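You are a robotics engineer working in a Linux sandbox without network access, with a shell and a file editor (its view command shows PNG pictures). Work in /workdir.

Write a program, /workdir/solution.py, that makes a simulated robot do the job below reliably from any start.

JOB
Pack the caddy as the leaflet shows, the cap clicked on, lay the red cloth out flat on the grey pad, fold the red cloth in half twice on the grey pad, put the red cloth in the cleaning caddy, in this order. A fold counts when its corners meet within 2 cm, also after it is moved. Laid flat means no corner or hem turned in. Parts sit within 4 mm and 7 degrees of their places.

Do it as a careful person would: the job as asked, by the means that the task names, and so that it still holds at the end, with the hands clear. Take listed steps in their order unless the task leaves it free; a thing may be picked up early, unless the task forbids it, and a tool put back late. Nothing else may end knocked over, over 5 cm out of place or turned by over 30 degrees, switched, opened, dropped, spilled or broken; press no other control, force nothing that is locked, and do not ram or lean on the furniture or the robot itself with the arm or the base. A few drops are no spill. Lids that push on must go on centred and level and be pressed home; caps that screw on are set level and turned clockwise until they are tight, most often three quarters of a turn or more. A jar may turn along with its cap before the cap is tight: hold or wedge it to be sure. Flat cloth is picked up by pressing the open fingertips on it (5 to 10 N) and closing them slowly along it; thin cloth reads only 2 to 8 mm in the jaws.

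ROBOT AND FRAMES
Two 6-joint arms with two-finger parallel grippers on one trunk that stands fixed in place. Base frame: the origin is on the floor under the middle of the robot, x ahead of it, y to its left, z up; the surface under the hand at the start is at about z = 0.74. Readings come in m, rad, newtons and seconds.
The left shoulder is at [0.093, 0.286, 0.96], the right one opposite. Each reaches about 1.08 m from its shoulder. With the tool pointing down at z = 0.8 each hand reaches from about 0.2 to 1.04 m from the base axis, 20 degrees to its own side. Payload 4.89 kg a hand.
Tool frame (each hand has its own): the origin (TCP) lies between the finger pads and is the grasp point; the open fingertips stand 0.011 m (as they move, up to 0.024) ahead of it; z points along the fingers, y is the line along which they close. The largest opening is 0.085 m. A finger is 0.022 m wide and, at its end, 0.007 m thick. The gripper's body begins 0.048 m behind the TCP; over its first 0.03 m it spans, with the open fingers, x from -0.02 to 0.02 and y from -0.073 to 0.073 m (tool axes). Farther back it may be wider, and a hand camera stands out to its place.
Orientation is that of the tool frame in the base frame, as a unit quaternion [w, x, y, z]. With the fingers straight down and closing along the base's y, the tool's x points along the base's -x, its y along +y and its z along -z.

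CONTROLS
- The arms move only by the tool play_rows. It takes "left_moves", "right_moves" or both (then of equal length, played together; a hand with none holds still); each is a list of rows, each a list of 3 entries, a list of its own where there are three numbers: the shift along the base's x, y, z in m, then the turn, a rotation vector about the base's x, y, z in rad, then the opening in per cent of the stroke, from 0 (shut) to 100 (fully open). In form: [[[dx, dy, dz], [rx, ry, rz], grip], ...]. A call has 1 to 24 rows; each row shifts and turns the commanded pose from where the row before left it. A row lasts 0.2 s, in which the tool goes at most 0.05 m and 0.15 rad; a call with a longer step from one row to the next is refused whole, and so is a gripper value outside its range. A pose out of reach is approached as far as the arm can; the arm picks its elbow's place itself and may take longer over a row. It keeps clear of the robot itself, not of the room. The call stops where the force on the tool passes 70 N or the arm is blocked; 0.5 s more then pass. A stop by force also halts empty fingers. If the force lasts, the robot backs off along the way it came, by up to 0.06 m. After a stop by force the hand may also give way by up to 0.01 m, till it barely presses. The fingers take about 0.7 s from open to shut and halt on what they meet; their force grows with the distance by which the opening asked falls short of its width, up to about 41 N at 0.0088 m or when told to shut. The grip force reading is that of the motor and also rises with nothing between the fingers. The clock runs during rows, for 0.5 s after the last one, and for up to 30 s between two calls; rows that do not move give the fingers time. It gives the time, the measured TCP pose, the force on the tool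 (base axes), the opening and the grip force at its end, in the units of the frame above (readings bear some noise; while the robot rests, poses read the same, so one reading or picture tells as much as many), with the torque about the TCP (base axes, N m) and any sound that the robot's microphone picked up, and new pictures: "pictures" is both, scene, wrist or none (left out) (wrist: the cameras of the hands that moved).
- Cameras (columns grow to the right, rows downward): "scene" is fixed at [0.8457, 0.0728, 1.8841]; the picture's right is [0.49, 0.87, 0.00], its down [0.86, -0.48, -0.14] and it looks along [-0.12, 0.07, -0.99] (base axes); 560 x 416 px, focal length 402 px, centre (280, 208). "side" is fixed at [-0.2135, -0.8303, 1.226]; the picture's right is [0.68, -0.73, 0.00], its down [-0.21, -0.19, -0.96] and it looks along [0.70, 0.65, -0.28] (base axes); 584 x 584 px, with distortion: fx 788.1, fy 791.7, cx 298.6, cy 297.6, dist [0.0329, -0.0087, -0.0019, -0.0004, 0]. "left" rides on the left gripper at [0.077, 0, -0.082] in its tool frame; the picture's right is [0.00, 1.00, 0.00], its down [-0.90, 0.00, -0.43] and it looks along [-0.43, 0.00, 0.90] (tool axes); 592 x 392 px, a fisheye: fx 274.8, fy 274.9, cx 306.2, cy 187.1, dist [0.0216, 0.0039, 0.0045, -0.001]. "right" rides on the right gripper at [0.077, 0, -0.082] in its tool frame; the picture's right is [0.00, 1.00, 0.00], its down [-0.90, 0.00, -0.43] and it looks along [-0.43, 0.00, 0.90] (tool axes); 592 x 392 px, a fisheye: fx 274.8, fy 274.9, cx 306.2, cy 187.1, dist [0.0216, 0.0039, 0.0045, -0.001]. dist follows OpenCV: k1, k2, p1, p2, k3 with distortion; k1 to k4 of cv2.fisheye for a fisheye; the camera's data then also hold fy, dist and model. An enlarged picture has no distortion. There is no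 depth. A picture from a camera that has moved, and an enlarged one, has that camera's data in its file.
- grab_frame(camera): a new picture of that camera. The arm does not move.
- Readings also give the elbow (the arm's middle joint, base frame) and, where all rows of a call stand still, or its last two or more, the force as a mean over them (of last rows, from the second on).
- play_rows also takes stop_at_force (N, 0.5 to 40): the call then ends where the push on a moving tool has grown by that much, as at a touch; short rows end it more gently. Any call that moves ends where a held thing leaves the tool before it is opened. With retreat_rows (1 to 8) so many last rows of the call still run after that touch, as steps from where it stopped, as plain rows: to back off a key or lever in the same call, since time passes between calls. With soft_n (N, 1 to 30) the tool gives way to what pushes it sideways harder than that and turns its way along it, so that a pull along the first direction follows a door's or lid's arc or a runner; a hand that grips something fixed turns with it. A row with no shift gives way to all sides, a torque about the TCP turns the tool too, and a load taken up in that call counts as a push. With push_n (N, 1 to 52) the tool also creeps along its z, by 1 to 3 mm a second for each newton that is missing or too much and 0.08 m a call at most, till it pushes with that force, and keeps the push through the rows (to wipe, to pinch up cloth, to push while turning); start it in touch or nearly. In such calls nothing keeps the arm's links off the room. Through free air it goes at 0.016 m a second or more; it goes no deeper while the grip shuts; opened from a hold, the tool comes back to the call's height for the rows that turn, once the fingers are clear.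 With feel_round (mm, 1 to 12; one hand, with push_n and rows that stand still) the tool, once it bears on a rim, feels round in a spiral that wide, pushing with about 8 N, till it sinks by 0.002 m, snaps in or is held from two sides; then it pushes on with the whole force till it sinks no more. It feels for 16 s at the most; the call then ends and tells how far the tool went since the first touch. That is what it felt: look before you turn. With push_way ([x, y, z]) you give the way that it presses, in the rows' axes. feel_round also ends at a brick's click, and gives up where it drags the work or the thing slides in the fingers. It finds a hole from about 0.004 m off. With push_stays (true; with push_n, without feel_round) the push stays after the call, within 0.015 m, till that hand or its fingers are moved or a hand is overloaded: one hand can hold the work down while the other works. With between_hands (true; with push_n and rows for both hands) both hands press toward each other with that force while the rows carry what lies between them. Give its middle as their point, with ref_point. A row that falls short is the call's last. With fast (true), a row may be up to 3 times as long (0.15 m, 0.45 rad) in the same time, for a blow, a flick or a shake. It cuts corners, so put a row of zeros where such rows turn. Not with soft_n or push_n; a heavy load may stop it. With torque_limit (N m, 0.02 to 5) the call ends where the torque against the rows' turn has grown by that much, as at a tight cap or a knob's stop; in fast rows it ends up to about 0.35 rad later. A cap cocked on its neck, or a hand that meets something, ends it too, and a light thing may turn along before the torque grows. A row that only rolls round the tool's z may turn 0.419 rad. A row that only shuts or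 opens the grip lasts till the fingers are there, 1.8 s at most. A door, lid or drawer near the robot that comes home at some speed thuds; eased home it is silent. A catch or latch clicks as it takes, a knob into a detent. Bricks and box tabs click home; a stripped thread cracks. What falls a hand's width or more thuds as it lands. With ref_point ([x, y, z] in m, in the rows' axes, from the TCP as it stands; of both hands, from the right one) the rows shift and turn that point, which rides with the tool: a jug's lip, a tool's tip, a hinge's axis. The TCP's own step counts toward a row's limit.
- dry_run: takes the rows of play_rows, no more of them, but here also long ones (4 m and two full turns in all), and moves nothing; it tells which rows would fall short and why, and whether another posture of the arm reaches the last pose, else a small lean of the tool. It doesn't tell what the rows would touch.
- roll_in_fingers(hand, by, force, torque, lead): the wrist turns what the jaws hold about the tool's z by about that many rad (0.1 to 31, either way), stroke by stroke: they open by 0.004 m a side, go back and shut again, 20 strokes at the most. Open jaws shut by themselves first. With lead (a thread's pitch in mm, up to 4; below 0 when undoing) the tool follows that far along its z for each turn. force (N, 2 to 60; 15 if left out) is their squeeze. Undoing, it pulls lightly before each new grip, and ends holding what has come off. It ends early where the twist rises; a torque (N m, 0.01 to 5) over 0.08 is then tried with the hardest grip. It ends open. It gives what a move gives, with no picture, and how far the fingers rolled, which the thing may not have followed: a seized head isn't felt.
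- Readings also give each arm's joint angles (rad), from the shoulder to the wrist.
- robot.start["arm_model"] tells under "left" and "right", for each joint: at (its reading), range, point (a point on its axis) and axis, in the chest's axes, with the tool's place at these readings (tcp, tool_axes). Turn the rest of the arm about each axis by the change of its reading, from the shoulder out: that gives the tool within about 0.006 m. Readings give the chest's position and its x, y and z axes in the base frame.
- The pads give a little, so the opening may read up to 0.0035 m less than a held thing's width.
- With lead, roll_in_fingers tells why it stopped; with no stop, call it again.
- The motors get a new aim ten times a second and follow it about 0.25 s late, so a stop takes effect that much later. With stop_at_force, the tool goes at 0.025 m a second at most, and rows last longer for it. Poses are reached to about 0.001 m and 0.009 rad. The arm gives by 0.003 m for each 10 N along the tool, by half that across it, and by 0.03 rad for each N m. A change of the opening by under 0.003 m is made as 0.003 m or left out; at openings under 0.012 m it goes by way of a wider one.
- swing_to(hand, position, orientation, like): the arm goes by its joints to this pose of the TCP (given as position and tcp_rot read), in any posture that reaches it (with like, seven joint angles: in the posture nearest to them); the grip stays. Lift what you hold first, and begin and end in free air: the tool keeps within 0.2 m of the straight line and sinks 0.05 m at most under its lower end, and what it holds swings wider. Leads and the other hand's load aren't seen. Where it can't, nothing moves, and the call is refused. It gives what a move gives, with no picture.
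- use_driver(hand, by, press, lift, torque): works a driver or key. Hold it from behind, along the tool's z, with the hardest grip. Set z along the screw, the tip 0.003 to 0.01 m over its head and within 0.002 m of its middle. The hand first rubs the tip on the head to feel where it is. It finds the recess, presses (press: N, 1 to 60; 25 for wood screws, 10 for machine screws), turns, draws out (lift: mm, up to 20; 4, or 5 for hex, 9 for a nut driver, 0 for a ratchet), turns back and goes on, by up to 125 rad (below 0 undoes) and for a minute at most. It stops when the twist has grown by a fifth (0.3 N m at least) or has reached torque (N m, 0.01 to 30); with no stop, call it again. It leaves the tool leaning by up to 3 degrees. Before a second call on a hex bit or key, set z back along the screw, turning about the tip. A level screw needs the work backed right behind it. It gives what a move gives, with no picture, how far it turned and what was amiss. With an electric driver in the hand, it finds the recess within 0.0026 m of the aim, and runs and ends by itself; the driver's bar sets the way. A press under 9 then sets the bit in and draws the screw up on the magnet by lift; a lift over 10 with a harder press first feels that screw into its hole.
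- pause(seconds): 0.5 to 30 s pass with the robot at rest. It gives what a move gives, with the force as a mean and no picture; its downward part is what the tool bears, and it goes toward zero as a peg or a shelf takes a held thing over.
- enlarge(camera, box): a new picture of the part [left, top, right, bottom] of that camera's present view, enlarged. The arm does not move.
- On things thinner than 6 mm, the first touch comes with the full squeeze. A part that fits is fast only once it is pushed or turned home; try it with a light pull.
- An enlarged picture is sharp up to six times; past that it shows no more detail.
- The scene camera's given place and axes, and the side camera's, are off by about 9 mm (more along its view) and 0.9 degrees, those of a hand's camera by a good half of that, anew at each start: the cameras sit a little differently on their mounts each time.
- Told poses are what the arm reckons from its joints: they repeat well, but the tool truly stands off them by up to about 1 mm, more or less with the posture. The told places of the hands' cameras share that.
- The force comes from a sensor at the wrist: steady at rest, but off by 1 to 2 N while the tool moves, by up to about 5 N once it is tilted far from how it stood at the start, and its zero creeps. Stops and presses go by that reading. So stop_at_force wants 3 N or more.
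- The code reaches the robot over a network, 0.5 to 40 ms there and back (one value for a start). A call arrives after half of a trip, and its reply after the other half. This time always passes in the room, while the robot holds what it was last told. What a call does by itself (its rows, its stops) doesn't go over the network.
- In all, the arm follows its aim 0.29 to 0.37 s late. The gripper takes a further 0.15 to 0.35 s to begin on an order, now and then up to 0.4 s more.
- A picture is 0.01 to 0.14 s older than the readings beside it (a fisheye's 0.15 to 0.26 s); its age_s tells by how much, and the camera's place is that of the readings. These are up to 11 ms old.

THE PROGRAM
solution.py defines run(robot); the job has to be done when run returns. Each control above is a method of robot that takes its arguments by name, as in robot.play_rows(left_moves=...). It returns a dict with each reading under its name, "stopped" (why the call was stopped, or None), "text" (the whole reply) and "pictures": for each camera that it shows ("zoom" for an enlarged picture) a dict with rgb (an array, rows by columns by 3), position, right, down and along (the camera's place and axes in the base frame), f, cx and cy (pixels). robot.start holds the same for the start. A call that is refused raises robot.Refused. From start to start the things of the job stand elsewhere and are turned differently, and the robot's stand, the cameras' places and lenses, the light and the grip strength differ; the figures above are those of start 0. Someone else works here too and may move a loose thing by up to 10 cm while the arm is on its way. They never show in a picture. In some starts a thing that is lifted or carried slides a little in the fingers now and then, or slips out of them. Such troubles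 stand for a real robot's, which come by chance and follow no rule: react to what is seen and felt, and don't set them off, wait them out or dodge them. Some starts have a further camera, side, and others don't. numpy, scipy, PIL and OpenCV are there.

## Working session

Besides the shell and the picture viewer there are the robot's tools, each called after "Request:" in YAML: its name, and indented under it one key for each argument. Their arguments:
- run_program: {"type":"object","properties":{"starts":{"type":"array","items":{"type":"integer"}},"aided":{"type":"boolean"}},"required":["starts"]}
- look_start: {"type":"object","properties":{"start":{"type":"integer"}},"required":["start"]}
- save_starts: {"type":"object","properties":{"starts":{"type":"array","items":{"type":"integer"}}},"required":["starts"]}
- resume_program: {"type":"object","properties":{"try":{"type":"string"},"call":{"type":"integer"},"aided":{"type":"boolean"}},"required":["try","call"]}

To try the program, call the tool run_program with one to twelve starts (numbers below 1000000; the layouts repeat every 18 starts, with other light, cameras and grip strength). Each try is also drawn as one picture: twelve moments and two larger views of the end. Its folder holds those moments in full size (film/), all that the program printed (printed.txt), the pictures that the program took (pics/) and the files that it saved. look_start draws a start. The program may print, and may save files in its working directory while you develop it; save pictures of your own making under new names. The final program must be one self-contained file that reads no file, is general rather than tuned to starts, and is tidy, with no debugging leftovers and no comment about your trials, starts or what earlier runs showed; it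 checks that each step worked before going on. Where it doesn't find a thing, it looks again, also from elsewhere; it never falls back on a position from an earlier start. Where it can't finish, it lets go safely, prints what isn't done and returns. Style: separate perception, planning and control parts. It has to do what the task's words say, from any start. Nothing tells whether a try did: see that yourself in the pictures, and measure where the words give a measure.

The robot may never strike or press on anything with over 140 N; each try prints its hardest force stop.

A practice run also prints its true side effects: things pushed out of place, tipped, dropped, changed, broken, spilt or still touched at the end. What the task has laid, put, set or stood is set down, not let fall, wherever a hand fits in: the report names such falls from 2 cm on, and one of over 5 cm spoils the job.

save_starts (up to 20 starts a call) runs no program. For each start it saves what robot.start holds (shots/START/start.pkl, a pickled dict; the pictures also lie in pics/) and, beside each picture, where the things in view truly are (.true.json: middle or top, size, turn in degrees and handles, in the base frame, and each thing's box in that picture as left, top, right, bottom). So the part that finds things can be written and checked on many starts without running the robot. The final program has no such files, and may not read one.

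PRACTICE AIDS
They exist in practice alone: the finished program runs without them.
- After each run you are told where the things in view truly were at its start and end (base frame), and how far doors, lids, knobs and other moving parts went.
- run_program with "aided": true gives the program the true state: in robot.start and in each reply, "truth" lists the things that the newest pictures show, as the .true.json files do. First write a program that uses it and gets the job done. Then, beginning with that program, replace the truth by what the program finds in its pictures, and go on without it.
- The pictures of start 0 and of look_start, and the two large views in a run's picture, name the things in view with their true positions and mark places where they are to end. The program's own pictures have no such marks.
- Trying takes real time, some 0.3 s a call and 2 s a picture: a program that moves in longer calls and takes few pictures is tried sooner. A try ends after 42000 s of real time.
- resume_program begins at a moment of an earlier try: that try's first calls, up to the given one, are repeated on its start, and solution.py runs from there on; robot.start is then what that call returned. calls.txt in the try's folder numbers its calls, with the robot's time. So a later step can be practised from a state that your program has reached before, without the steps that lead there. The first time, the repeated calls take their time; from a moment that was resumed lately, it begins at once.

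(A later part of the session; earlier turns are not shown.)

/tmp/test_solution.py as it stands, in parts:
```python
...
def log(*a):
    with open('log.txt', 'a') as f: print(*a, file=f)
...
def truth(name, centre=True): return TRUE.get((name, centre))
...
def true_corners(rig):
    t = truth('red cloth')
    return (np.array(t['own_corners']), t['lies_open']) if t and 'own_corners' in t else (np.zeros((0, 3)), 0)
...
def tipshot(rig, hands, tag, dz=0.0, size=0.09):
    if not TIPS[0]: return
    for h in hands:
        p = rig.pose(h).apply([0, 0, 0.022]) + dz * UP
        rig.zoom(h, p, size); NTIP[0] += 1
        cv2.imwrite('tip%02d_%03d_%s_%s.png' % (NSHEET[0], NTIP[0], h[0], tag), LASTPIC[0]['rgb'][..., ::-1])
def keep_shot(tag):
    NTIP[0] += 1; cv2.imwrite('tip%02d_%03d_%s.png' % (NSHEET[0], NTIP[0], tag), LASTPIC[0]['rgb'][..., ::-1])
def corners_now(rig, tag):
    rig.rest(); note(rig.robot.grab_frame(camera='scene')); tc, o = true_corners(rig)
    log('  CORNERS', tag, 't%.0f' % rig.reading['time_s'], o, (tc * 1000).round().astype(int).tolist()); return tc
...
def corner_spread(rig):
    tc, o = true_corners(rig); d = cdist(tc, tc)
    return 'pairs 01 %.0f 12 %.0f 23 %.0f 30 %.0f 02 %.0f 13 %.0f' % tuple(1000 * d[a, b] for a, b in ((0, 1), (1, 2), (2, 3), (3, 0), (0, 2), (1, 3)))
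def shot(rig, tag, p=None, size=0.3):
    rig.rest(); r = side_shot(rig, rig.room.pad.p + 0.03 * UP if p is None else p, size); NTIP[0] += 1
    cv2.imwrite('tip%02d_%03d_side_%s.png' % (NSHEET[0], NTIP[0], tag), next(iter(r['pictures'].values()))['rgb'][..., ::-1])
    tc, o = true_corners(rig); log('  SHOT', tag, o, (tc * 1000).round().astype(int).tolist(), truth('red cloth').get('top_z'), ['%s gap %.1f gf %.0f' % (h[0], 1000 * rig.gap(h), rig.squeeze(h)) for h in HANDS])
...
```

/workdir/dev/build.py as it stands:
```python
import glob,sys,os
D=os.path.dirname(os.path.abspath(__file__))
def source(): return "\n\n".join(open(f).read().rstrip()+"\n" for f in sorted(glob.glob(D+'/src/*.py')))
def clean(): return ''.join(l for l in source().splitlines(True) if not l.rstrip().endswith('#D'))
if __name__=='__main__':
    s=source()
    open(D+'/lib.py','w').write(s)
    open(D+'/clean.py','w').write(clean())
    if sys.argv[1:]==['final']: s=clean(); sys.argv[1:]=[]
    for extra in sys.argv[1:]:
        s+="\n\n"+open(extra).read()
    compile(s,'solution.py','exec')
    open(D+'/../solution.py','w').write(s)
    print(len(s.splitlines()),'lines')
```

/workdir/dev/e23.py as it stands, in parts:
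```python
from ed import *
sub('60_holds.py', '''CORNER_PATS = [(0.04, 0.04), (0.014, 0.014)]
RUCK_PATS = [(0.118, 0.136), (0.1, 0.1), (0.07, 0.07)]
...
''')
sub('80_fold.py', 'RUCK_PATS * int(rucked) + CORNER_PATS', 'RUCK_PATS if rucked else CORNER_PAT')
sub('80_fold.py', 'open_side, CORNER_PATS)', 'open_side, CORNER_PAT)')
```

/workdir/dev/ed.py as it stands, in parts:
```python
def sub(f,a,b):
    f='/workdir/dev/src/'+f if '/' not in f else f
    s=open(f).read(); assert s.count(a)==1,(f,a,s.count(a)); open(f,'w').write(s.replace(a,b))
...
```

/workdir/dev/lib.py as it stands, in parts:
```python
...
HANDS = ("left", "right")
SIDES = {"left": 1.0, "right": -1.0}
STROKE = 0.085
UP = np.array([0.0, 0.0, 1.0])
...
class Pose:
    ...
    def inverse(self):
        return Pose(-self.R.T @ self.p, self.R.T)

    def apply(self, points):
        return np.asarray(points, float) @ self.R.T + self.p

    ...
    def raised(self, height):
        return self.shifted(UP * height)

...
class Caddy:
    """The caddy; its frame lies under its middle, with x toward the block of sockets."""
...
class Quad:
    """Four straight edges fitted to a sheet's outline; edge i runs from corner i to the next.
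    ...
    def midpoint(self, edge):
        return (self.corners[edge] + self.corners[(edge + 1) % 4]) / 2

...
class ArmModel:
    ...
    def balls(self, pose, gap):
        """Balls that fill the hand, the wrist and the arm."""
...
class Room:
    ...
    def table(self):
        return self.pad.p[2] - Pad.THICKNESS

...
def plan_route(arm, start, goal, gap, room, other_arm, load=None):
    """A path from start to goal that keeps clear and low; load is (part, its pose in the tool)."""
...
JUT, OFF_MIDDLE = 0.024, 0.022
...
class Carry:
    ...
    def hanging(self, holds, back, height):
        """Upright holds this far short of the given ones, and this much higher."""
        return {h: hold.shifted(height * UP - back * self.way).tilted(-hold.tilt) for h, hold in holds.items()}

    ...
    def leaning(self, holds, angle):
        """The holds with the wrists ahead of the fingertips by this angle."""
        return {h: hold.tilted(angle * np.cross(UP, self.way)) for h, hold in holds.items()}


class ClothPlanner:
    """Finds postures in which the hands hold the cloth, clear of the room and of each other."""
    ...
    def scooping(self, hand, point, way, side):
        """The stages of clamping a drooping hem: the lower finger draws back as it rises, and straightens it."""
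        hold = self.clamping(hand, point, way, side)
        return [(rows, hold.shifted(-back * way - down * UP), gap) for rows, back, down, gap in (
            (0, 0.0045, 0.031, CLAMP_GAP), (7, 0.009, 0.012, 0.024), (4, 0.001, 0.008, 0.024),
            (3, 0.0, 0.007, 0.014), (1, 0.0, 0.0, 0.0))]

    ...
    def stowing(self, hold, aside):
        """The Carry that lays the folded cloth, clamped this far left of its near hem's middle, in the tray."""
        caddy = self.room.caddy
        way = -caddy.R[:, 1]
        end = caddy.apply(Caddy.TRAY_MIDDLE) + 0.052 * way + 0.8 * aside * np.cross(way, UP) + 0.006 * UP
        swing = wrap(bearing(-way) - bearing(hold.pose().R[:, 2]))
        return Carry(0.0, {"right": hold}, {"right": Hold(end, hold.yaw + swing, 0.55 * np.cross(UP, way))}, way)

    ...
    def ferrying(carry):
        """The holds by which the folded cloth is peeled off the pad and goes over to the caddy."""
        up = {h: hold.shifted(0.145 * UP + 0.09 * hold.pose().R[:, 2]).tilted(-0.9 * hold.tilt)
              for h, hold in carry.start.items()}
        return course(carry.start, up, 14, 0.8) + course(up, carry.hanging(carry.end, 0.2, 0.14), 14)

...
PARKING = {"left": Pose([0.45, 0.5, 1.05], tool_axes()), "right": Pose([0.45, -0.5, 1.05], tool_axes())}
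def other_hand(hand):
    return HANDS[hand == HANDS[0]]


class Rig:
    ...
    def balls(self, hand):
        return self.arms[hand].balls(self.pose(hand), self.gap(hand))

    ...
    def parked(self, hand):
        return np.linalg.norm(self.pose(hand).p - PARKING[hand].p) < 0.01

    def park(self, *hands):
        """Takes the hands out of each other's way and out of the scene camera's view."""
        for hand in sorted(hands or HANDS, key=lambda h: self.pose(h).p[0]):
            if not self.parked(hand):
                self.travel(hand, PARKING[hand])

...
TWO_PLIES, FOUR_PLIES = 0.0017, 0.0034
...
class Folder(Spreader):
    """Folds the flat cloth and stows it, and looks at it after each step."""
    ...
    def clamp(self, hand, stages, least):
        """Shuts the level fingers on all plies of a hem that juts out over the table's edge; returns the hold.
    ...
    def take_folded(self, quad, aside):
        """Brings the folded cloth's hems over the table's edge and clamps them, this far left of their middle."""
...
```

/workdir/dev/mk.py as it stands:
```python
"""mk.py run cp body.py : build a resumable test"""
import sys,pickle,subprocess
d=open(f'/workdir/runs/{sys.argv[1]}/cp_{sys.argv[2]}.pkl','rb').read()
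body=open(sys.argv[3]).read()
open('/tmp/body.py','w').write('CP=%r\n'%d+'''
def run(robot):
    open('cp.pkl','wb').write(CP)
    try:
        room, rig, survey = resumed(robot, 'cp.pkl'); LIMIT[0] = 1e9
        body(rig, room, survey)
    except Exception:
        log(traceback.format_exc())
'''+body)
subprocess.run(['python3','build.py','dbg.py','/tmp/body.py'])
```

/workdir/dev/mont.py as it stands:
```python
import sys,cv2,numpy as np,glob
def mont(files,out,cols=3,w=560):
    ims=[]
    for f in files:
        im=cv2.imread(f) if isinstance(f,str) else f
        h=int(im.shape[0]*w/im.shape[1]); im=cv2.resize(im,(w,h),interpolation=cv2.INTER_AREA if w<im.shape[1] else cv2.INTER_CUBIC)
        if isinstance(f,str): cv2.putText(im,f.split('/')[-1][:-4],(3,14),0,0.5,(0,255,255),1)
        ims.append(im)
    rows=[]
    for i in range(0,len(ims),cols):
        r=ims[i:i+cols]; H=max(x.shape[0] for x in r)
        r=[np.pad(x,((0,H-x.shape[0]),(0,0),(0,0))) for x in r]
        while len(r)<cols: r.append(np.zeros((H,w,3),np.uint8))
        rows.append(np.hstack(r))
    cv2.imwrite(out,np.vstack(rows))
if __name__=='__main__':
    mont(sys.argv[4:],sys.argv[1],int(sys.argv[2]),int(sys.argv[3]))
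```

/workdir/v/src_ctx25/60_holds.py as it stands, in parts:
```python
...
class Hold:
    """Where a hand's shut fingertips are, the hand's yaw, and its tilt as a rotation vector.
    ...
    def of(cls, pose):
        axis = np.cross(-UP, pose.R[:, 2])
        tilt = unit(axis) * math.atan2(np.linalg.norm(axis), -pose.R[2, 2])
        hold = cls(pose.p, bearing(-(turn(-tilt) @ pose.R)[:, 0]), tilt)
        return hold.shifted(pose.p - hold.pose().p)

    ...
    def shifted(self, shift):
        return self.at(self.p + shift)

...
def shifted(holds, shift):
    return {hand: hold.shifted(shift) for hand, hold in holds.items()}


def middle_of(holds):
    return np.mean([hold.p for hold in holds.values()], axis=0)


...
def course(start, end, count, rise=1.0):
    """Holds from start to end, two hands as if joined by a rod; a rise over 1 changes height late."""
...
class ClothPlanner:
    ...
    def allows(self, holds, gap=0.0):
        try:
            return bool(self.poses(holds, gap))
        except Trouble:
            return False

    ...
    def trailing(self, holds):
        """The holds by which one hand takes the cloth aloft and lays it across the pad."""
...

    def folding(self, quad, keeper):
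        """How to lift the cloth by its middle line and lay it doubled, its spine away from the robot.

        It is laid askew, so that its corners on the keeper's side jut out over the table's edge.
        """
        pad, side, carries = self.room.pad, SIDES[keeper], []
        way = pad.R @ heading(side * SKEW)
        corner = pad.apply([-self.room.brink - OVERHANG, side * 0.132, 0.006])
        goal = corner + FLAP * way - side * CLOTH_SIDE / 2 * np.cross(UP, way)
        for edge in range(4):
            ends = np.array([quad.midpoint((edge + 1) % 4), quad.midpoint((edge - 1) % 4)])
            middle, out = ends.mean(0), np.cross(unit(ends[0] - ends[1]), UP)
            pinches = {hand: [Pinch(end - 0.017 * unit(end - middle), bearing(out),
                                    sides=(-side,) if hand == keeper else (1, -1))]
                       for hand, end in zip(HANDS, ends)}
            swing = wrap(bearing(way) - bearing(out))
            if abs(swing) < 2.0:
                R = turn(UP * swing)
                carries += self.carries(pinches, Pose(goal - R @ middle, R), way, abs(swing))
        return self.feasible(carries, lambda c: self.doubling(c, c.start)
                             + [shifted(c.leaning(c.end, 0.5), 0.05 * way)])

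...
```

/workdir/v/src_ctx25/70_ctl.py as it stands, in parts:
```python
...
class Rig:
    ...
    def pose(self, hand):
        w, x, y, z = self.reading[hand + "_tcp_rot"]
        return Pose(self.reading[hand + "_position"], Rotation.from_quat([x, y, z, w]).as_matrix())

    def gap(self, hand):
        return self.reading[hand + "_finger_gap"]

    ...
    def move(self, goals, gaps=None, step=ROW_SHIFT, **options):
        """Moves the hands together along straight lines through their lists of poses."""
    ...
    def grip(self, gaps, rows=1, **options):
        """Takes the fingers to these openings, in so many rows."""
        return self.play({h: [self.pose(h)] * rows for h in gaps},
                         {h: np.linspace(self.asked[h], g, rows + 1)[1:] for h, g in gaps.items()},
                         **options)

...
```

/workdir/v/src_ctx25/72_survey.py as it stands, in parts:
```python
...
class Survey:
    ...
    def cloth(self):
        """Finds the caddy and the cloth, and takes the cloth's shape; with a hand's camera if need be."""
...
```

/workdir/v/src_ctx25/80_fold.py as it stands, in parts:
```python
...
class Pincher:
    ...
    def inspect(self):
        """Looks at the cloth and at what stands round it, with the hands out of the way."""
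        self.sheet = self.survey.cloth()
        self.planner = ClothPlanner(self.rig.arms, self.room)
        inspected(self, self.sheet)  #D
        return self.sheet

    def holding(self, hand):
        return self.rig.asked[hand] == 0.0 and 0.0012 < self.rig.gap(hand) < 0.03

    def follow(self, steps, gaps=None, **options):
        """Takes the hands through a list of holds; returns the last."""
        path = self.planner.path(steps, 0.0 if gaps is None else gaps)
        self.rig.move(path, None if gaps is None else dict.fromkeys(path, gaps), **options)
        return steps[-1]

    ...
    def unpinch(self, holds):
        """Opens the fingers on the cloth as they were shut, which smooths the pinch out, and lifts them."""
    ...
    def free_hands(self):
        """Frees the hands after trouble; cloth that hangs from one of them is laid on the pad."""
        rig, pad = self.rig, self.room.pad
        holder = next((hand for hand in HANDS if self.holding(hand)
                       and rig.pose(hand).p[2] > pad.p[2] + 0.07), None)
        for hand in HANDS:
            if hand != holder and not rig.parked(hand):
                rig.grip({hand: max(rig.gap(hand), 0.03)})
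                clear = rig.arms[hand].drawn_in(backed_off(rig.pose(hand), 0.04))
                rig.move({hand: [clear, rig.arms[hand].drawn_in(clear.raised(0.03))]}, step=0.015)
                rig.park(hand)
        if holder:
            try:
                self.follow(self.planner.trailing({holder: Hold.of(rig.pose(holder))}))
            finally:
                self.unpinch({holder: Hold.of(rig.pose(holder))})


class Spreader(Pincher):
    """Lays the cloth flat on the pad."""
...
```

View /workdir/v/a.png

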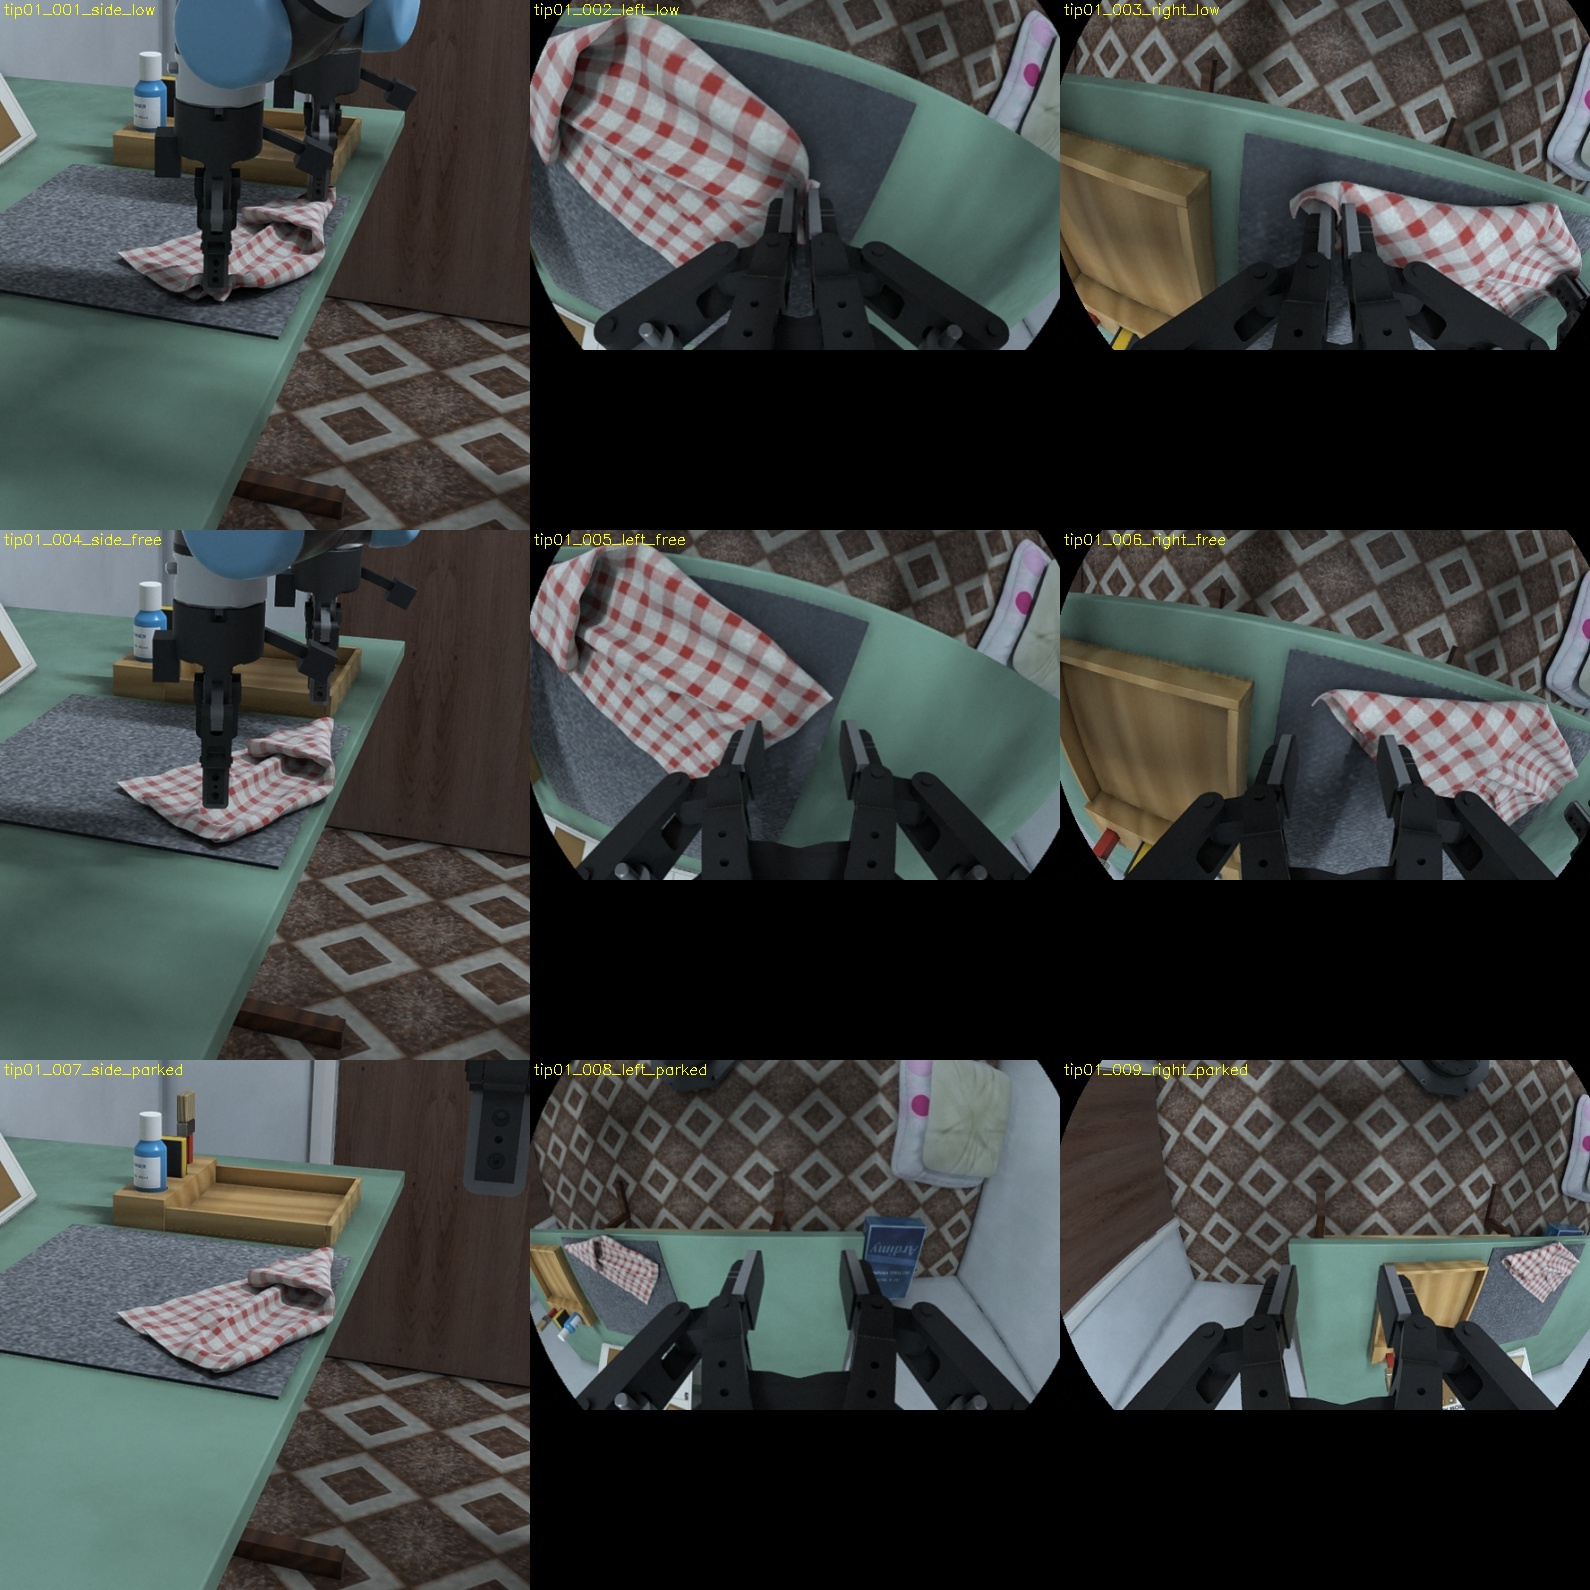

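```bash
cd /workdir/dev; cat > b_fall2.py <<'E'
def body(rig, room, survey):
    f = Folder(rig, room, survey); f.planner = ClothPlanner(rig.arms, room)
    for h in HANDS:
        rig.asked[h] = rig.gap(h); log(h, rig.pose(h).p, rig.gap(h))
    m = (rig.pose('left').p + rig.pose('right').p) / 2
    def look(tag):
        shot(rig, tag, rig.pose('right').p - 0.04 * UP, 0.3)
        LASTPIC[0] = rig.robot.grab_frame(camera='right')['pictures']['right']; keep_shot('right_' + tag)
        tipshot(rig, ['right'], tag, 0.0, 0.12)
    look('free')
    for k in range(3):
        rig.move({'right': rig.pose('right').raised(0.05)}, step=0.015)
        look('up%d' % k)
    rig.grip({'right': STROKE}); look('wide')
E
python3 mk.py 067_start148 off b_fall2.py; sed -n 1,114p src/70_ctl.py
```

```text
3536 lines
# ======================================================================================
# Control: the robot's motions and senses
# ======================================================================================

ROW_SHIFT, ROW_TURN, ROWS_PER_CALL = 0.046, 0.144, 24
PATIENCE = 4000.0  # s after which no new attempt is begun
PARKING = {"left": Pose([0.45, 0.5, 1.05], tool_axes()), "right": Pose([0.45, -0.5, 1.05], tool_axes())}


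def other_hand(hand):
    return HANDS[hand == HANDS[0]]


class Rig:
    """Keeps the newest readings, turns poses into rows and takes the pictures."""

    def __init__(self, robot, room):
        self.robot, self.room = robot, room
        self.reading = robot.start
        chest = np.array(robot.start["chest position"])
        self.arms = {h: ArmModel(robot.start["arm_model"][h], chest) for h in HANDS}
        self.cameras = {name: Camera(name, robot.start["pictures"][name],
                                     self.pose(name) if name in HANDS else None)
                        for name in HANDS + ("scene",)}
        self.asked = {h: self.gap(h) for h in HANDS}
        self.loads = dict.fromkeys(HANDS)
        self.still = True

    def pose(self, hand):
        w, x, y, z = self.reading[hand + "_tcp_rot"]
        return Pose(self.reading[hand + "_position"], Rotation.from_quat([x, y, z, w]).as_matrix())

    def gap(self, hand):
        return self.reading[hand + "_finger_gap"]

    def force(self, hand):
        return np.array(self.reading[hand + "_wrist_force"])

    def squeeze(self, hand):
        return self.reading[hand + "_grip_force"]

    def heard(self, *sounds):
        return any(line.startswith("heard") and sound in line
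                   for line in self.reading["text"].splitlines() for sound in sounds)

    def attempts(self, count):
        """Counts attempts, as long as there is time for them."""
        return itertools.takewhile(lambda _: self.reading["time_s"] < PATIENCE, range(count))

    def balls(self, hand):
        return self.arms[hand].balls(self.pose(hand), self.gap(hand))

    def play(self, paths, gaps=None, **options):
        """Plays one row for each pose of the hands' paths; tells whether a touch ended it."""
        count = len(next(iter(paths.values())))
        gaps = {h: np.broadcast_to((gaps or {}).get(h, self.asked[h]), count) for h in paths}
        last = {h: self.pose(h) for h in paths}
        for hand, path in paths.items():
            if not all(self.arms[hand].reaches(pose, 0.001) for pose in path):
                raise Trouble("the %s hand cannot reach along its path" % hand)
        for first in range(0, count, ROWS_PER_CALL):
            moves = {}
            for hand, path in paths.items():
                rows = []
                for i in range(first, min(first + ROWS_PER_CALL, count)):
                    self.asked[hand] = float(np.clip(gaps[hand][i], 0.0, STROKE))
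                    rows.append([(path[i].p - last[hand].p).tolist(),
                                 turn_between(last[hand].R, path[i].R).tolist(),
                                 100.0 * self.asked[hand] / STROKE])
                    last[hand] = path[i]
                moves[hand + "_moves"] = rows
            try:
                self.reading, self.still = self.robot.play_rows(**moves, **options), False
            except self.robot.Refused as refusal:
                raise Trouble("the robot refused a move: %s" % refusal) from refusal
            played(self, paths, count, options)  #D
            reason = self.reading["stopped"]
            if reason and ("as much as was asked" in reason
                           or "feel_round" in options and "left the tool" not in reason):
                return True
            if reason or "out of reach" in self.reading["text"]:
                raise Stopped(reason or "a pose was out of reach")
        return False

    def move(self, goals, gaps=None, step=ROW_SHIFT, **options):
        """Moves the hands together along straight lines through their lists of poses."""
        goals = {h: [self.pose(h)] + (g if isinstance(g, list) else [g]) for h, g in goals.items()}
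        paths = {h: [] for h in goals}
        for leg in range(1, len(next(iter(goals.values())))):
            count = 1
            for poses in goals.values():
                a, b = poses[leg - 1], poses[leg]
                count = max(count, math.ceil(np.linalg.norm(b.p - a.p) / step),
                            math.ceil(np.linalg.norm(turn_between(a.R, b.R)) / ROW_TURN))
            for hand, poses in goals.items():
                paths[hand] += [poses[leg - 1].toward(poses[leg], (i + 1) / count)
                                for i in range(count)]
        return self.play(paths, gaps, **options)

    def grip(self, gaps, rows=1, **options):
        """Takes the fingers to these openings, in so many rows."""
        return self.play({h: [self.pose(h)] * rows for h in gaps},
                         {h: np.linspace(self.asked[h], g, rows + 1)[1:] for h, g in gaps.items()},
                         **options)

    def travel(self, hand, goal, gap=None):
        """Takes the hand, with what it holds, round the obstacles to the goal."""
        widest = max(self.gap(hand), gap or 0.0)
        other = self.balls(other_hand(hand))
        if ball_gap(self.arms[hand].balls(goal, self.gap(hand) if gap is None else gap), other) < -0.008:
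            raise Trouble("the hands are in each other's way")
        route = plan_route(self.arms[hand], self.pose(hand), goal, widest, self.room, other, self.loads[hand])
        self.move({hand: route}, None if gap is None else {hand: gap})
```

Request:
resume_program:
  try: "067_start148"
  call: 473
  aided: true

```text
start 148: the program ran to its end; ended at 929 s after 28 calls; force stops 0; side effects: none; picture: runs/069_start148/film.png
truly, at the start (base frame, m): mister bottle middle [0.999, 0.258, 0.803], turned 115.0 degrees; felt eraser middle [0.88, 0.371, 0.782], turned 124.0 degrees; dusting brush middle [0.647, 0.316, 0.748], turned 2.0 degrees; mister cap middle [0.874, 0.462, 0.756], turned 97.0 degrees; red cloth middle [0.792, 0.27, 0.763], its own corners [[0.771, 0.365, 0.745], [0.838, 0.308, 0.743], [0.728, 0.152, 0.745], [0.765, 0.315, 0.785]], 16% lying open; grey pad top [0.78, 0.015, 0.744], turned -90.0 degrees; cleaning caddy top [0.739, -0.295, 0.746], turned -90.0 degrees; cleaning caddy middle [0.77, -0.295, 0.761], turned -90.0 degrees
truly, at the end (base frame, m): mister bottle middle [0.875, -0.226, 0.811], turned 117.0 degrees; felt eraser middle [0.876, -0.298, 0.79], turned -90.0 degrees; dusting brush middle [0.875, -0.367, 0.816], turned 90.0 degrees; mister cap middle [0.875, -0.226, 0.864], turned 122.0 degrees; red cloth middle [0.656, -0.024, 0.751], its own corners [[0.633, -0.167, 0.754], [0.652, -0.179, 0.765], [0.782, 0.039, 0.753], [0.746, 0.094, 0.75]], 42% lying open; grey pad top [0.78, 0.015, 0.744], turned -90.0 degrees; cleaning caddy top [0.739, -0.295, 0.746], turned -90.0 degrees; cleaning caddy middle [0.77, -0.295, 0.761], turned -90.0 degrees
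```

```bash
cd /workdir/dev; cat ../runs/069_start148/log.txt | cut -c1-260; python3 mont.py ../v/a.png 5 340 ../runs/069_start148/tip*side*.png ../runs/069_start148/tip*right*.png ../runs/069_start148/tip*_r_*.png
```

```text
left [0.6651 0.1678 0.8076] 0.0426
right [ 0.6355 -0.1264  0.8065] 0.0422
  SHOT free 0.42 [[639, -133, 772], [635, -162, 798], [788, 70, 753], [752, 125, 750]] 0.798 ['l gap 42.6 gf 0', 'r gap 42.2 gf 0']
    t919.3 4  r [ 0.6352 -0.1262  0.8578] gap 42.2 gf 0 F [ 1.3 -1.2 -1.9]  
  SHOT up0 0.41 [[639, -138, 815], [635, -161, 848], [783, 46, 753], [747, 101, 750]] 0.848 ['l gap 42.6 gf 0', 'r gap 42.2 gf 0']
    t921.9 4  r [ 0.6351 -0.1266  0.9074] gap 42.6 gf 0 F [ 0.2 -1.2 -1.5]  
  SHOT up1 0.42 [[633, -167, 754], [652, -179, 765], [782, 39, 753], [746, 94, 750]] 0.773 ['l gap 42.6 gf 0', 'r gap 42.6 gf 0']
    t924.4 4  r [ 0.6354 -0.1266  0.9574] gap 42.6 gf 0 F [ 0.4 -1.1 -1.6]  
  SHOT up2 0.42 [[633, -167, 754], [652, -179, 765], [782, 39, 753], [746, 94, 750]] 0.773 ['l gap 42.6 gf 0', 'r gap 42.2 gf 0']
    t927.6 1  r [ 0.6354 -0.1266  0.9573] gap 85.1 gf 0 F [ 0.4 -1.1 -1.5]  
  SHOT wide 0.42 [[633, -167, 754], [652, -179, 765], [782, 39, 753], [746, 94, 750]] 0.773 ['l gap 42.6 gf 0', 'r gap 85.1 gf 0']
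```

View /workdir/v/a.png

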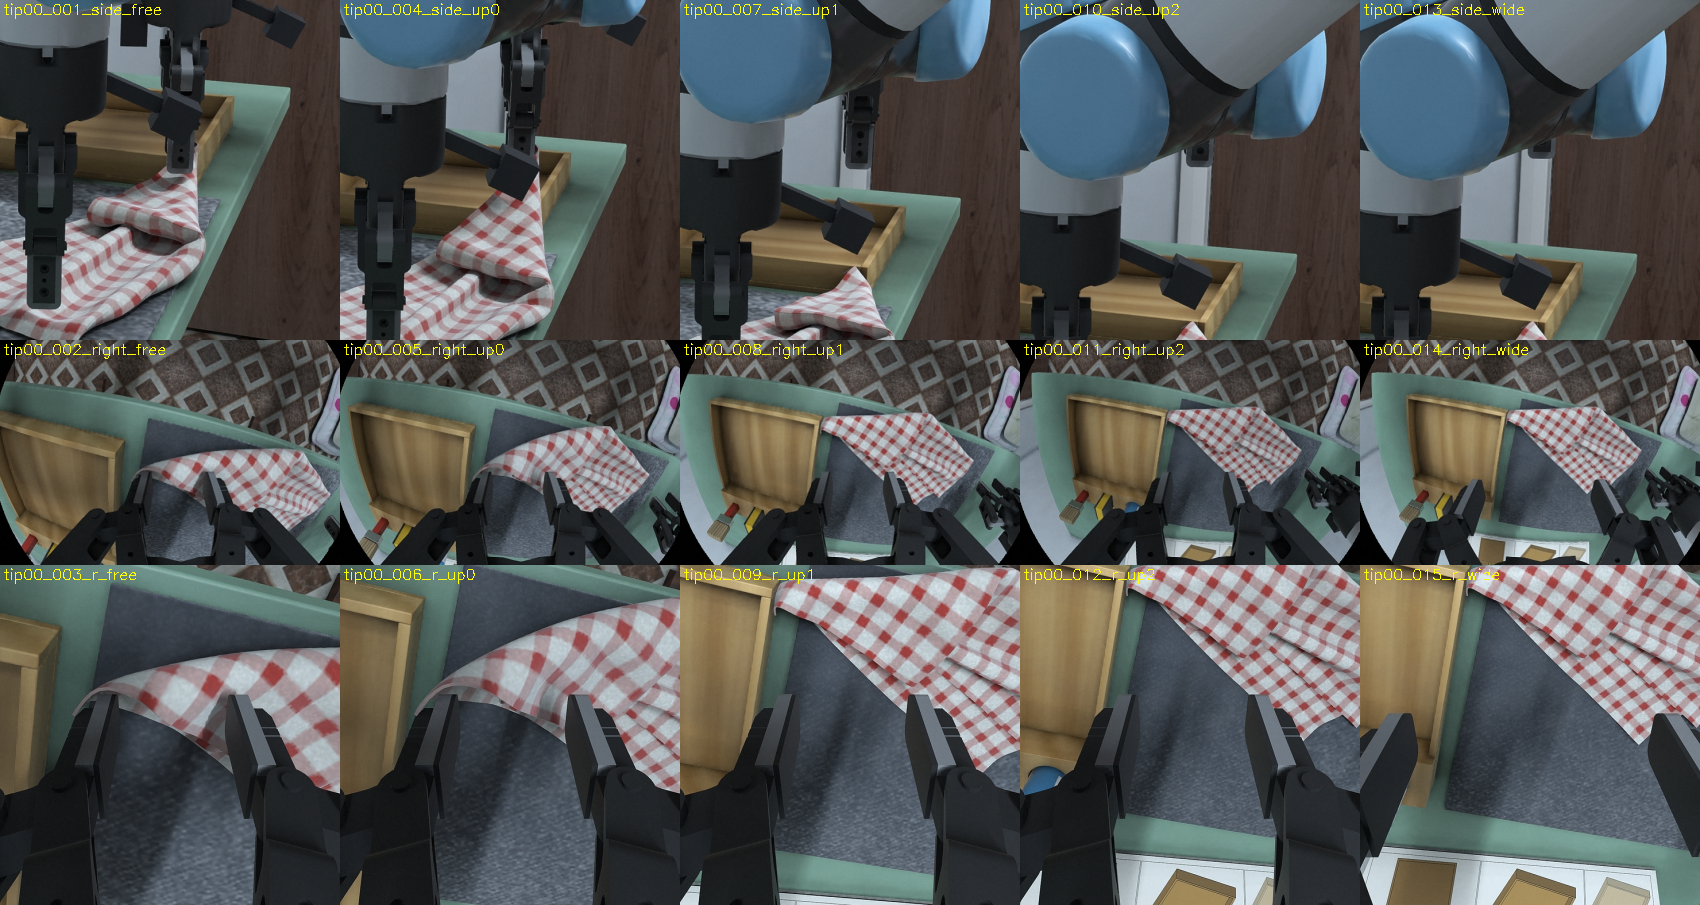

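```bash
cd /workdir/dev; cat > b_fall3.py <<'E'
def body(rig, room, survey):
    f = Folder(rig, room, survey); f.planner = ClothPlanner(rig.arms, room)
    for h in HANDS: rig.asked[h] = rig.gap(h)
    route = plan_route(rig.arms['right'], rig.pose('right'), PARKING['right'], 0.043, room, rig.balls('left'), None)
    log([p.p for p in route])
    rig.park('right'); corners_now(rig, 'parked as before')
E
python3 mk.py 067_start148 off b_fall3.py; grep -n "def plan_route" -A48 src/*.py | cut -d- -f3-; grep -n "def drawn_in" -A12 src/*.py; grep -n "def backed_off" -A6 src/*.py
```

```text
3528 lines
src/55_room.py:68:def plan_route(arm, start, goal, gap, room, other_arm, load=None):
    """A path from start to goal that keeps clear and low; load is (part, its pose in the tool)."""
    boxes = Boxes(room.boxes(without=load and load[0]) + [room.slab(0.0)])

    def clearance(pose):
        balls = arm.balls(pose, gap)
        if load:
            balls = np.vstack([balls, load[0].balls_at((pose @ load[1]).raised(-SLIDE / 2))])
        return min(boxes.gap(balls), ball_gap(balls, other_arm) - 0.01)

    def lifted(pose, height):
        return arm.drawn_in(Pose(at_height(pose.p, height), pose.R))

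    def least_height(pose, margin):
        return next((z for z in np.arange(pose.p[2], 1.3, 0.015)
                     if clearance(lifted(pose, z)) > margin), np.inf)

    def route(track, margin):
        """The track, raised over what is in its way."""
        needs = [min(margin, at_start + 0.25 * np.linalg.norm(q.p - start.p),
                     at_goal + 0.25 * np.linalg.norm(q.p - goal.p)) for q in track]
        heights = np.array([least_height(q, need) for q, need in zip(track, needs)])
        if not np.isfinite(heights).all():
            return None
        bumps = np.where(heights > [q.p[2] for q in track], heights, 0.0)
        apart = np.abs(np.subtract.outer(*[np.arange(len(track))] * 2))
        heights = np.maximum(heights, (bumps - 0.025 * np.maximum(apart - 1, 0)).max(1))
        path = [start] + [lifted(q, z) for q, z in zip(track, heights)] + [goal]
        needs = [at_start] + needs + [at_goal]
        for a, b, need in zip(path, path[1:], np.minimum(needs[:-1], needs[1:])):
            if not arm.reaches(b, 0.003) or clearance(a.toward(b, 0.5)) < min(need, 0.012) - 0.002:
                return None
        return [b for a, b in zip(path, path[1:])
                if np.linalg.norm(b.p - a.p) + np.abs(b.R - a.R).max() > 1e-4] or [goal]

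    at_start, at_goal = clearance(start) - 0.002, clearance(goal) - 0.002
    direct = [start] + glide(arm, start, goal)
    hubs = [arm.drawn_in(direct[len(direct) // 2], inward) for inward in (0.12, 0.25, -0.16)]
    tracks = [direct] + [[start] + glide(arm, start, hub) + glide(arm, hub, goal) for hub in hubs]
    for margin in (0.028, 0.012):
        routes = []
        for track in tracks:
            routes += filter(None, [route(track, margin)])
            if routes and not load:
                break
        if routes:
            return min(routes, key=lambda r: sum(q.p[2] - room.table for q in r))
    raise Trouble("no free way for the hand")

src/50_kin.py:109:    def drawn_in(self, pose, least=0.0):
src/50_kin.py-110-        """The pose, shifted toward the arm's base by that much or as far as it takes to reach it."""
src/50_kin.py-111-        spare, roll, _ = self.posture(pose)
src/50_kin.py-112-        if spare > 0.006 and not least:
src/50_kin.py-113-            return pose
src/50_kin.py-114-        inward = unit(at_height(self.base - pose.p, 0.0))
src/50_kin.py-115-        for shift in np.arange(least, 0.5, 0.01):
src/50_kin.py-116-            near = self.rolled(pose.p + shift * inward, pose.R[:, 2], roll)
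src/50_kin.py-117-            if self.posture(near)[0] > 0.006:
src/50_kin.py-118-                break
src/50_kin.py-119-        return near
src/50_kin.py-120-
src/50_kin.py-121-    def outward(self, point):
src/57_grasps.py:9:def backed_off(tool, distance):
src/57_grasps.py-10-    return tool.shifted(-distance * tool.R[:, 2])
src/57_grasps.py-11-
src/57_grasps.py-12-
src/57_grasps.py-13-class Grasp:
src/57_grasps.py-14-    """Where the tool is in a part's frame; depth is how far the fingertips pass the grip point."""
src/57_grasps.py-15-
```

Request:
resume_program:
  try: "067_start148"
  call: 473
  aided: true

```text
start 148: the program ran to its end; ended at 921 s after 6 calls; force stops 0; side effects: cd cloth on the floor; picture: runs/070_start148/film.png
truly, at the start (base frame, m): mister bottle middle [0.999, 0.258, 0.803], turned 115.0 degrees; felt eraser middle [0.88, 0.371, 0.782], turned 124.0 degrees; dusting brush middle [0.647, 0.316, 0.748], turned 2.0 degrees; mister cap middle [0.874, 0.462, 0.756], turned 97.0 degrees; red cloth middle [0.792, 0.27, 0.763], its own corners [[0.771, 0.365, 0.745], [0.838, 0.308, 0.743], [0.728, 0.152, 0.745], [0.765, 0.315, 0.785]], 16% lying open; grey pad top [0.78, 0.015, 0.744], turned -90.0 degrees; cleaning caddy top [0.739, -0.295, 0.746], turned -90.0 degrees; cleaning caddy middle [0.77, -0.295, 0.761], turned -90.0 degrees
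truly, at the end (base frame, m): mister bottle middle [0.875, -0.226, 0.811], turned 117.0 degrees; felt eraser middle [0.876, -0.298, 0.79], turned -90.0 degrees; dusting brush middle [0.875, -0.367, 0.816], turned 90.0 degrees; mister cap middle [0.875, -0.226, 0.864], turned 122.0 degrees; red cloth middle [0.546, -0.131, 0.01], its own corners [[0.485, -0.006, 0.009], [0.577, -0.111, 0.001], [0.5, -0.278, 0.004], [0.421, -0.215, 0.004]], 42% lying open; grey pad top [0.78, 0.015, 0.744], turned -90.0 degrees; cleaning caddy top [0.739, -0.295, 0.746], turned -90.0 degrees
```

```bash
cd /workdir/dev; cat > e30.py <<'E'
from ed import *
sub('60_holds.py','''    def folding(self, quad, keeper):
''','''    def rising(self, holds, gap):
        """The holds by which empty hands rise high and come in from the table's edge, as far as there is room."""
        pad = self.room.pad
        near, _, height = pad.inverse().apply(middle_of(holds))
        top = shifted(holds, pad.R @ [-0.4 * near, 0.0, 0.26 - height])
        steps = course(holds, top, 7) if height < 0.2 else []
        return list(itertools.takewhile(lambda step: self.allows(step, gap), steps))

    def folding(self, quad, keeper):
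''')
sub('80_fold.py','''        self.sheet = self.survey.cloth()
''','''        self.leave()
        self.sheet = self.survey.cloth()
''')
sub('80_fold.py','''    def holding(self, hand):
''','''    def leave(self):
        """Parks the hands. They rise first, so that cloth that has caught on a finger drops off over the table."""
        rig = self.rig
        holds = {hand: Hold.of(rig.pose(hand)) for hand in HANDS if not rig.parked(hand)}
        if holds and self.planner:
            steps = self.planner.rising(holds, max(map(rig.gap, holds)))
            log("  RISE", len(steps), list(holds))  #D
            if steps:
                self.follow(steps)
        rig.park()

    def holding(self, hand):
''')
sub('80_fold.py','''                rig.park(hand)
        if holder:
            try:
                self.follow(self.planner.trailing({holder: Hold.of(rig.pose(holder))}))
            finally:
                self.unpinch({holder: Hold.of(rig.pose(holder))})
''','''        if holder:
            rig.park(other_hand(holder))
            try:
                self.follow(self.planner.trailing({holder: Hold.of(rig.pose(holder))}))
            finally:
                self.unpinch({holder: Hold.of(rig.pose(holder))})
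        self.leave()
''')
E
python3 e30.py; grep -n "def overview" -A22 src/72_survey.py
cat > b_fall3.py <<'E'
def body(rig, room, survey):
    f = Folder(rig, room, survey); f.planner = ClothPlanner(rig.arms, room)
    for h in HANDS: rig.asked[h] = rig.gap(h)
    f.inspect(); corners_now(rig, 'parked')
E
python3 mk.py 067_start148 off b_fall3.py
```

```text
93:    def overview(self):
94-        """Finds the caddy, the leaflet, the loose parts and the cloth with the scene camera."""
95-        rig, room = self.rig, self.room
96-        rig.park()
97-        scene = rig.look("scene")
98-        room.leaflet = spot_leaflet(scene, room.pad)
99-        guesses = list(filter(None, [Caddy.spot(scene, room.table), room.caddy])) or [self.search_caddy()]
100-        zooms, fits = [rig.zoom("scene", guesses[0].raised(Caddy.HEIGHT).p, 0.42)], []
101-        for room.caddy in guesses:
102-            fits.append(Caddy.refine(room.caddy, [zooms[0].behind(room.part_boxes())], 0.01))
103-        log("  caddy fits", [round(fit[1], 2) for fit in fits])  #D
104-        room.caddy = max(fits, key=lambda fit: fit[1])[0]
105-        earlier, room.loose = room.loose, {}
106-        for part in (BOTTLE, ERASER, BRUSH, CAP):
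107-            if part in room.packed:
108-                continue
109-            hints = [scene.on_level(middle, room.table + 0.02)
110-                     for middle in colour_blobs(self.screened(scene), part.key, room.outline)[:3]]
111-            best = FAIR_FIT
112-            for hint in ([earlier[part].p] if part in earlier else []) + hints:
113-                view = next((z for z in zooms if z.frames(hint, 75)), None)
114-                if view is None:
115-                    view = rig.zoom("scene", hint, 0.42)
3547 lines
```

Request:
resume_program:
  try: "067_start148"
  call: 473
  aided: true

```text
start 148: the program ran to its end; ended at 928 s after 12 calls; force stops 0; side effects: none; picture: runs/071_start148/film.png
truly, at the start (base frame, m): mister bottle middle [0.999, 0.258, 0.803], turned 115.0 degrees; felt eraser middle [0.88, 0.371, 0.782], turned 124.0 degrees; dusting brush middle [0.647, 0.316, 0.748], turned 2.0 degrees; mister cap middle [0.874, 0.462, 0.756], turned 97.0 degrees; red cloth middle [0.792, 0.27, 0.763], its own corners [[0.771, 0.365, 0.745], [0.838, 0.308, 0.743], [0.728, 0.152, 0.745], [0.765, 0.315, 0.785]], 16% lying open; grey pad top [0.78, 0.015, 0.744], turned -90.0 degrees; cleaning caddy top [0.739, -0.295, 0.746], turned -90.0 degrees; cleaning caddy middle [0.77, -0.295, 0.761], turned -90.0 degrees
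truly, at the end (base frame, m): mister bottle middle [0.875, -0.226, 0.811], turned 117.0 degrees; felt eraser middle [0.876, -0.298, 0.79], turned -90.0 degrees; dusting brush middle [0.875, -0.367, 0.816], turned 90.0 degrees; mister cap middle [0.875, -0.226, 0.864], turned 122.0 degrees; red cloth middle [0.662, -0.023, 0.751], its own corners [[0.65, -0.168, 0.756], [0.666, -0.18, 0.743], [0.783, 0.047, 0.754], [0.743, 0.1, 0.75]], 41% lying open; grey pad top [0.78, 0.015, 0.744], turned -90.0 degrees; cleaning caddy top [0.739, -0.295, 0.746], turned -90.0 degrees
```

```bash
cd /workdir/dev; cat > b_bed.py <<'E'
VARIANTS_BED = [(0.0, 0.0), (0.6, 0.0), (0.0, 0.0), (0.0, 0.03), (0.35, 0.015), (0.0, 0.0), (0.6, 0.0), (0.35, 0.0)]
def body(rig, room, survey):
    f = Folder(rig, room, survey)
    keeper = HANDS[int(room.pad.p[1] < -0.02)]; open_side = -SIDES[keeper]; aside = open_side * OFF_MIDDLE
    quad = Quad(f.inspect())
    depth = (quad.midpoint(0) - quad.midpoint(2)) @ quad.outs[0]
    grip = quad.midpoint(0) + aside * np.cross(UP, quad.outs[0]) - depth * quad.outs[0]
    if f.planner.inside(grip) + JUT < 0.009:
        hold = f.clamp("right", f.planner.scooping("right", grip, quad.outs[0], -1), FOUR_PLIES)
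    else:
        hold = f.take_folded(quad, aside)
    carry = f.planner.stowing(hold, aside)
    holds = f.carry(f.planner.ferrying(carry))
    tray = room.caddy.apply(Caddy.TRAY_MIDDLE); toward = open_side * np.cross(carry.way, UP)
    def varied(holds, yaw, shift):
        return {h: Hold(x.p - shift * toward, x.yaw + open_side * yaw, x.tilt) for h, x in holds.items()}
    for yaw, shift in VARIANTS_BED:
        log('VARIANT', yaw, shift)
        shot(rig, 'hang', rig.pose("right").p - 0.08 * UP)
        low = varied(carry.hanging(carry.end, 0.165, 0.1), yaw, shift)
        high = varied(carry.hanging(carry.end, 0.2, 0.14), yaw, shift)
        inside = varied(carry.leaning(carry.hanging(carry.end, 0.07, 0.045), 0.55), 0.45 * yaw, 0.45 * shift)
        try:
            holds = f.carry(course(holds, high, 5) + course(high, low, 4) + course(low, inside, 8) + course(inside, carry.end, 7))
        except Trouble as e:
            log('TROUBLE', e); continue
        shot(rig, 'down_%.2f_%.3f' % (yaw, shift), tray); log('RESULT', yaw, shift, true_corners(rig)[1], truth('red cloth').get('top_z'), corner_spread(rig))
        up = carry.hanging(carry.end, 0.09, 0.16); over = carry.hanging(carry.end, 0.2, 0.17)
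        holds = f.carry(course(holds, up, 12, 0.8) + course(up, over, 6))
E
python3 mk.py 067_start148 off b_bed.py
```

```text
3572 lines
```

Request:
resume_program:
  try: "067_start148"
  call: 412
  aided: true

```text
start 148: the program ran to its end; ended at 838 s after 48 calls; force stops 0; side effects: none; picture: runs/072_start148/film.png
truly, at the start (base frame, m): mister bottle middle [0.999, 0.258, 0.803], turned 115.0 degrees; felt eraser middle [0.88, 0.371, 0.782], turned 124.0 degrees; dusting brush middle [0.647, 0.316, 0.748], turned 2.0 degrees; mister cap middle [0.874, 0.462, 0.756], turned 97.0 degrees; red cloth middle [0.792, 0.27, 0.763], its own corners [[0.771, 0.365, 0.745], [0.838, 0.308, 0.743], [0.728, 0.152, 0.745], [0.765, 0.315, 0.785]], 16% lying open; grey pad top [0.78, 0.015, 0.744], turned -90.0 degrees; cleaning caddy top [0.739, -0.295, 0.746], turned -90.0 degrees; cleaning caddy middle [0.77, -0.295, 0.761], turned -90.0 degrees
truly, at the end (base frame, m): mister bottle middle [0.875, -0.226, 0.811], turned 117.0 degrees; felt eraser middle [0.876, -0.298, 0.79], turned -90.0 degrees; dusting brush middle [0.875, -0.367, 0.816], turned 90.0 degrees; mister cap middle [0.875, -0.226, 0.864], turned 122.0 degrees; red cloth middle [0.608, -0.053, 0.732], its own corners [[0.565, -0.117, 0.687], [0.566, -0.114, 0.689], [0.583, -0.127, 0.682], [0.568, -0.124, 0.686]], 20% lying open; grey pad top [0.78, 0.015, 0.744], turned -90.0 degrees; cleaning caddy top [0.739, -0.295, 0.746], turned -90.0 degrees; cleaning caddy middle [0.77, -0.295, 0.761], turned -90.0 degrees
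```

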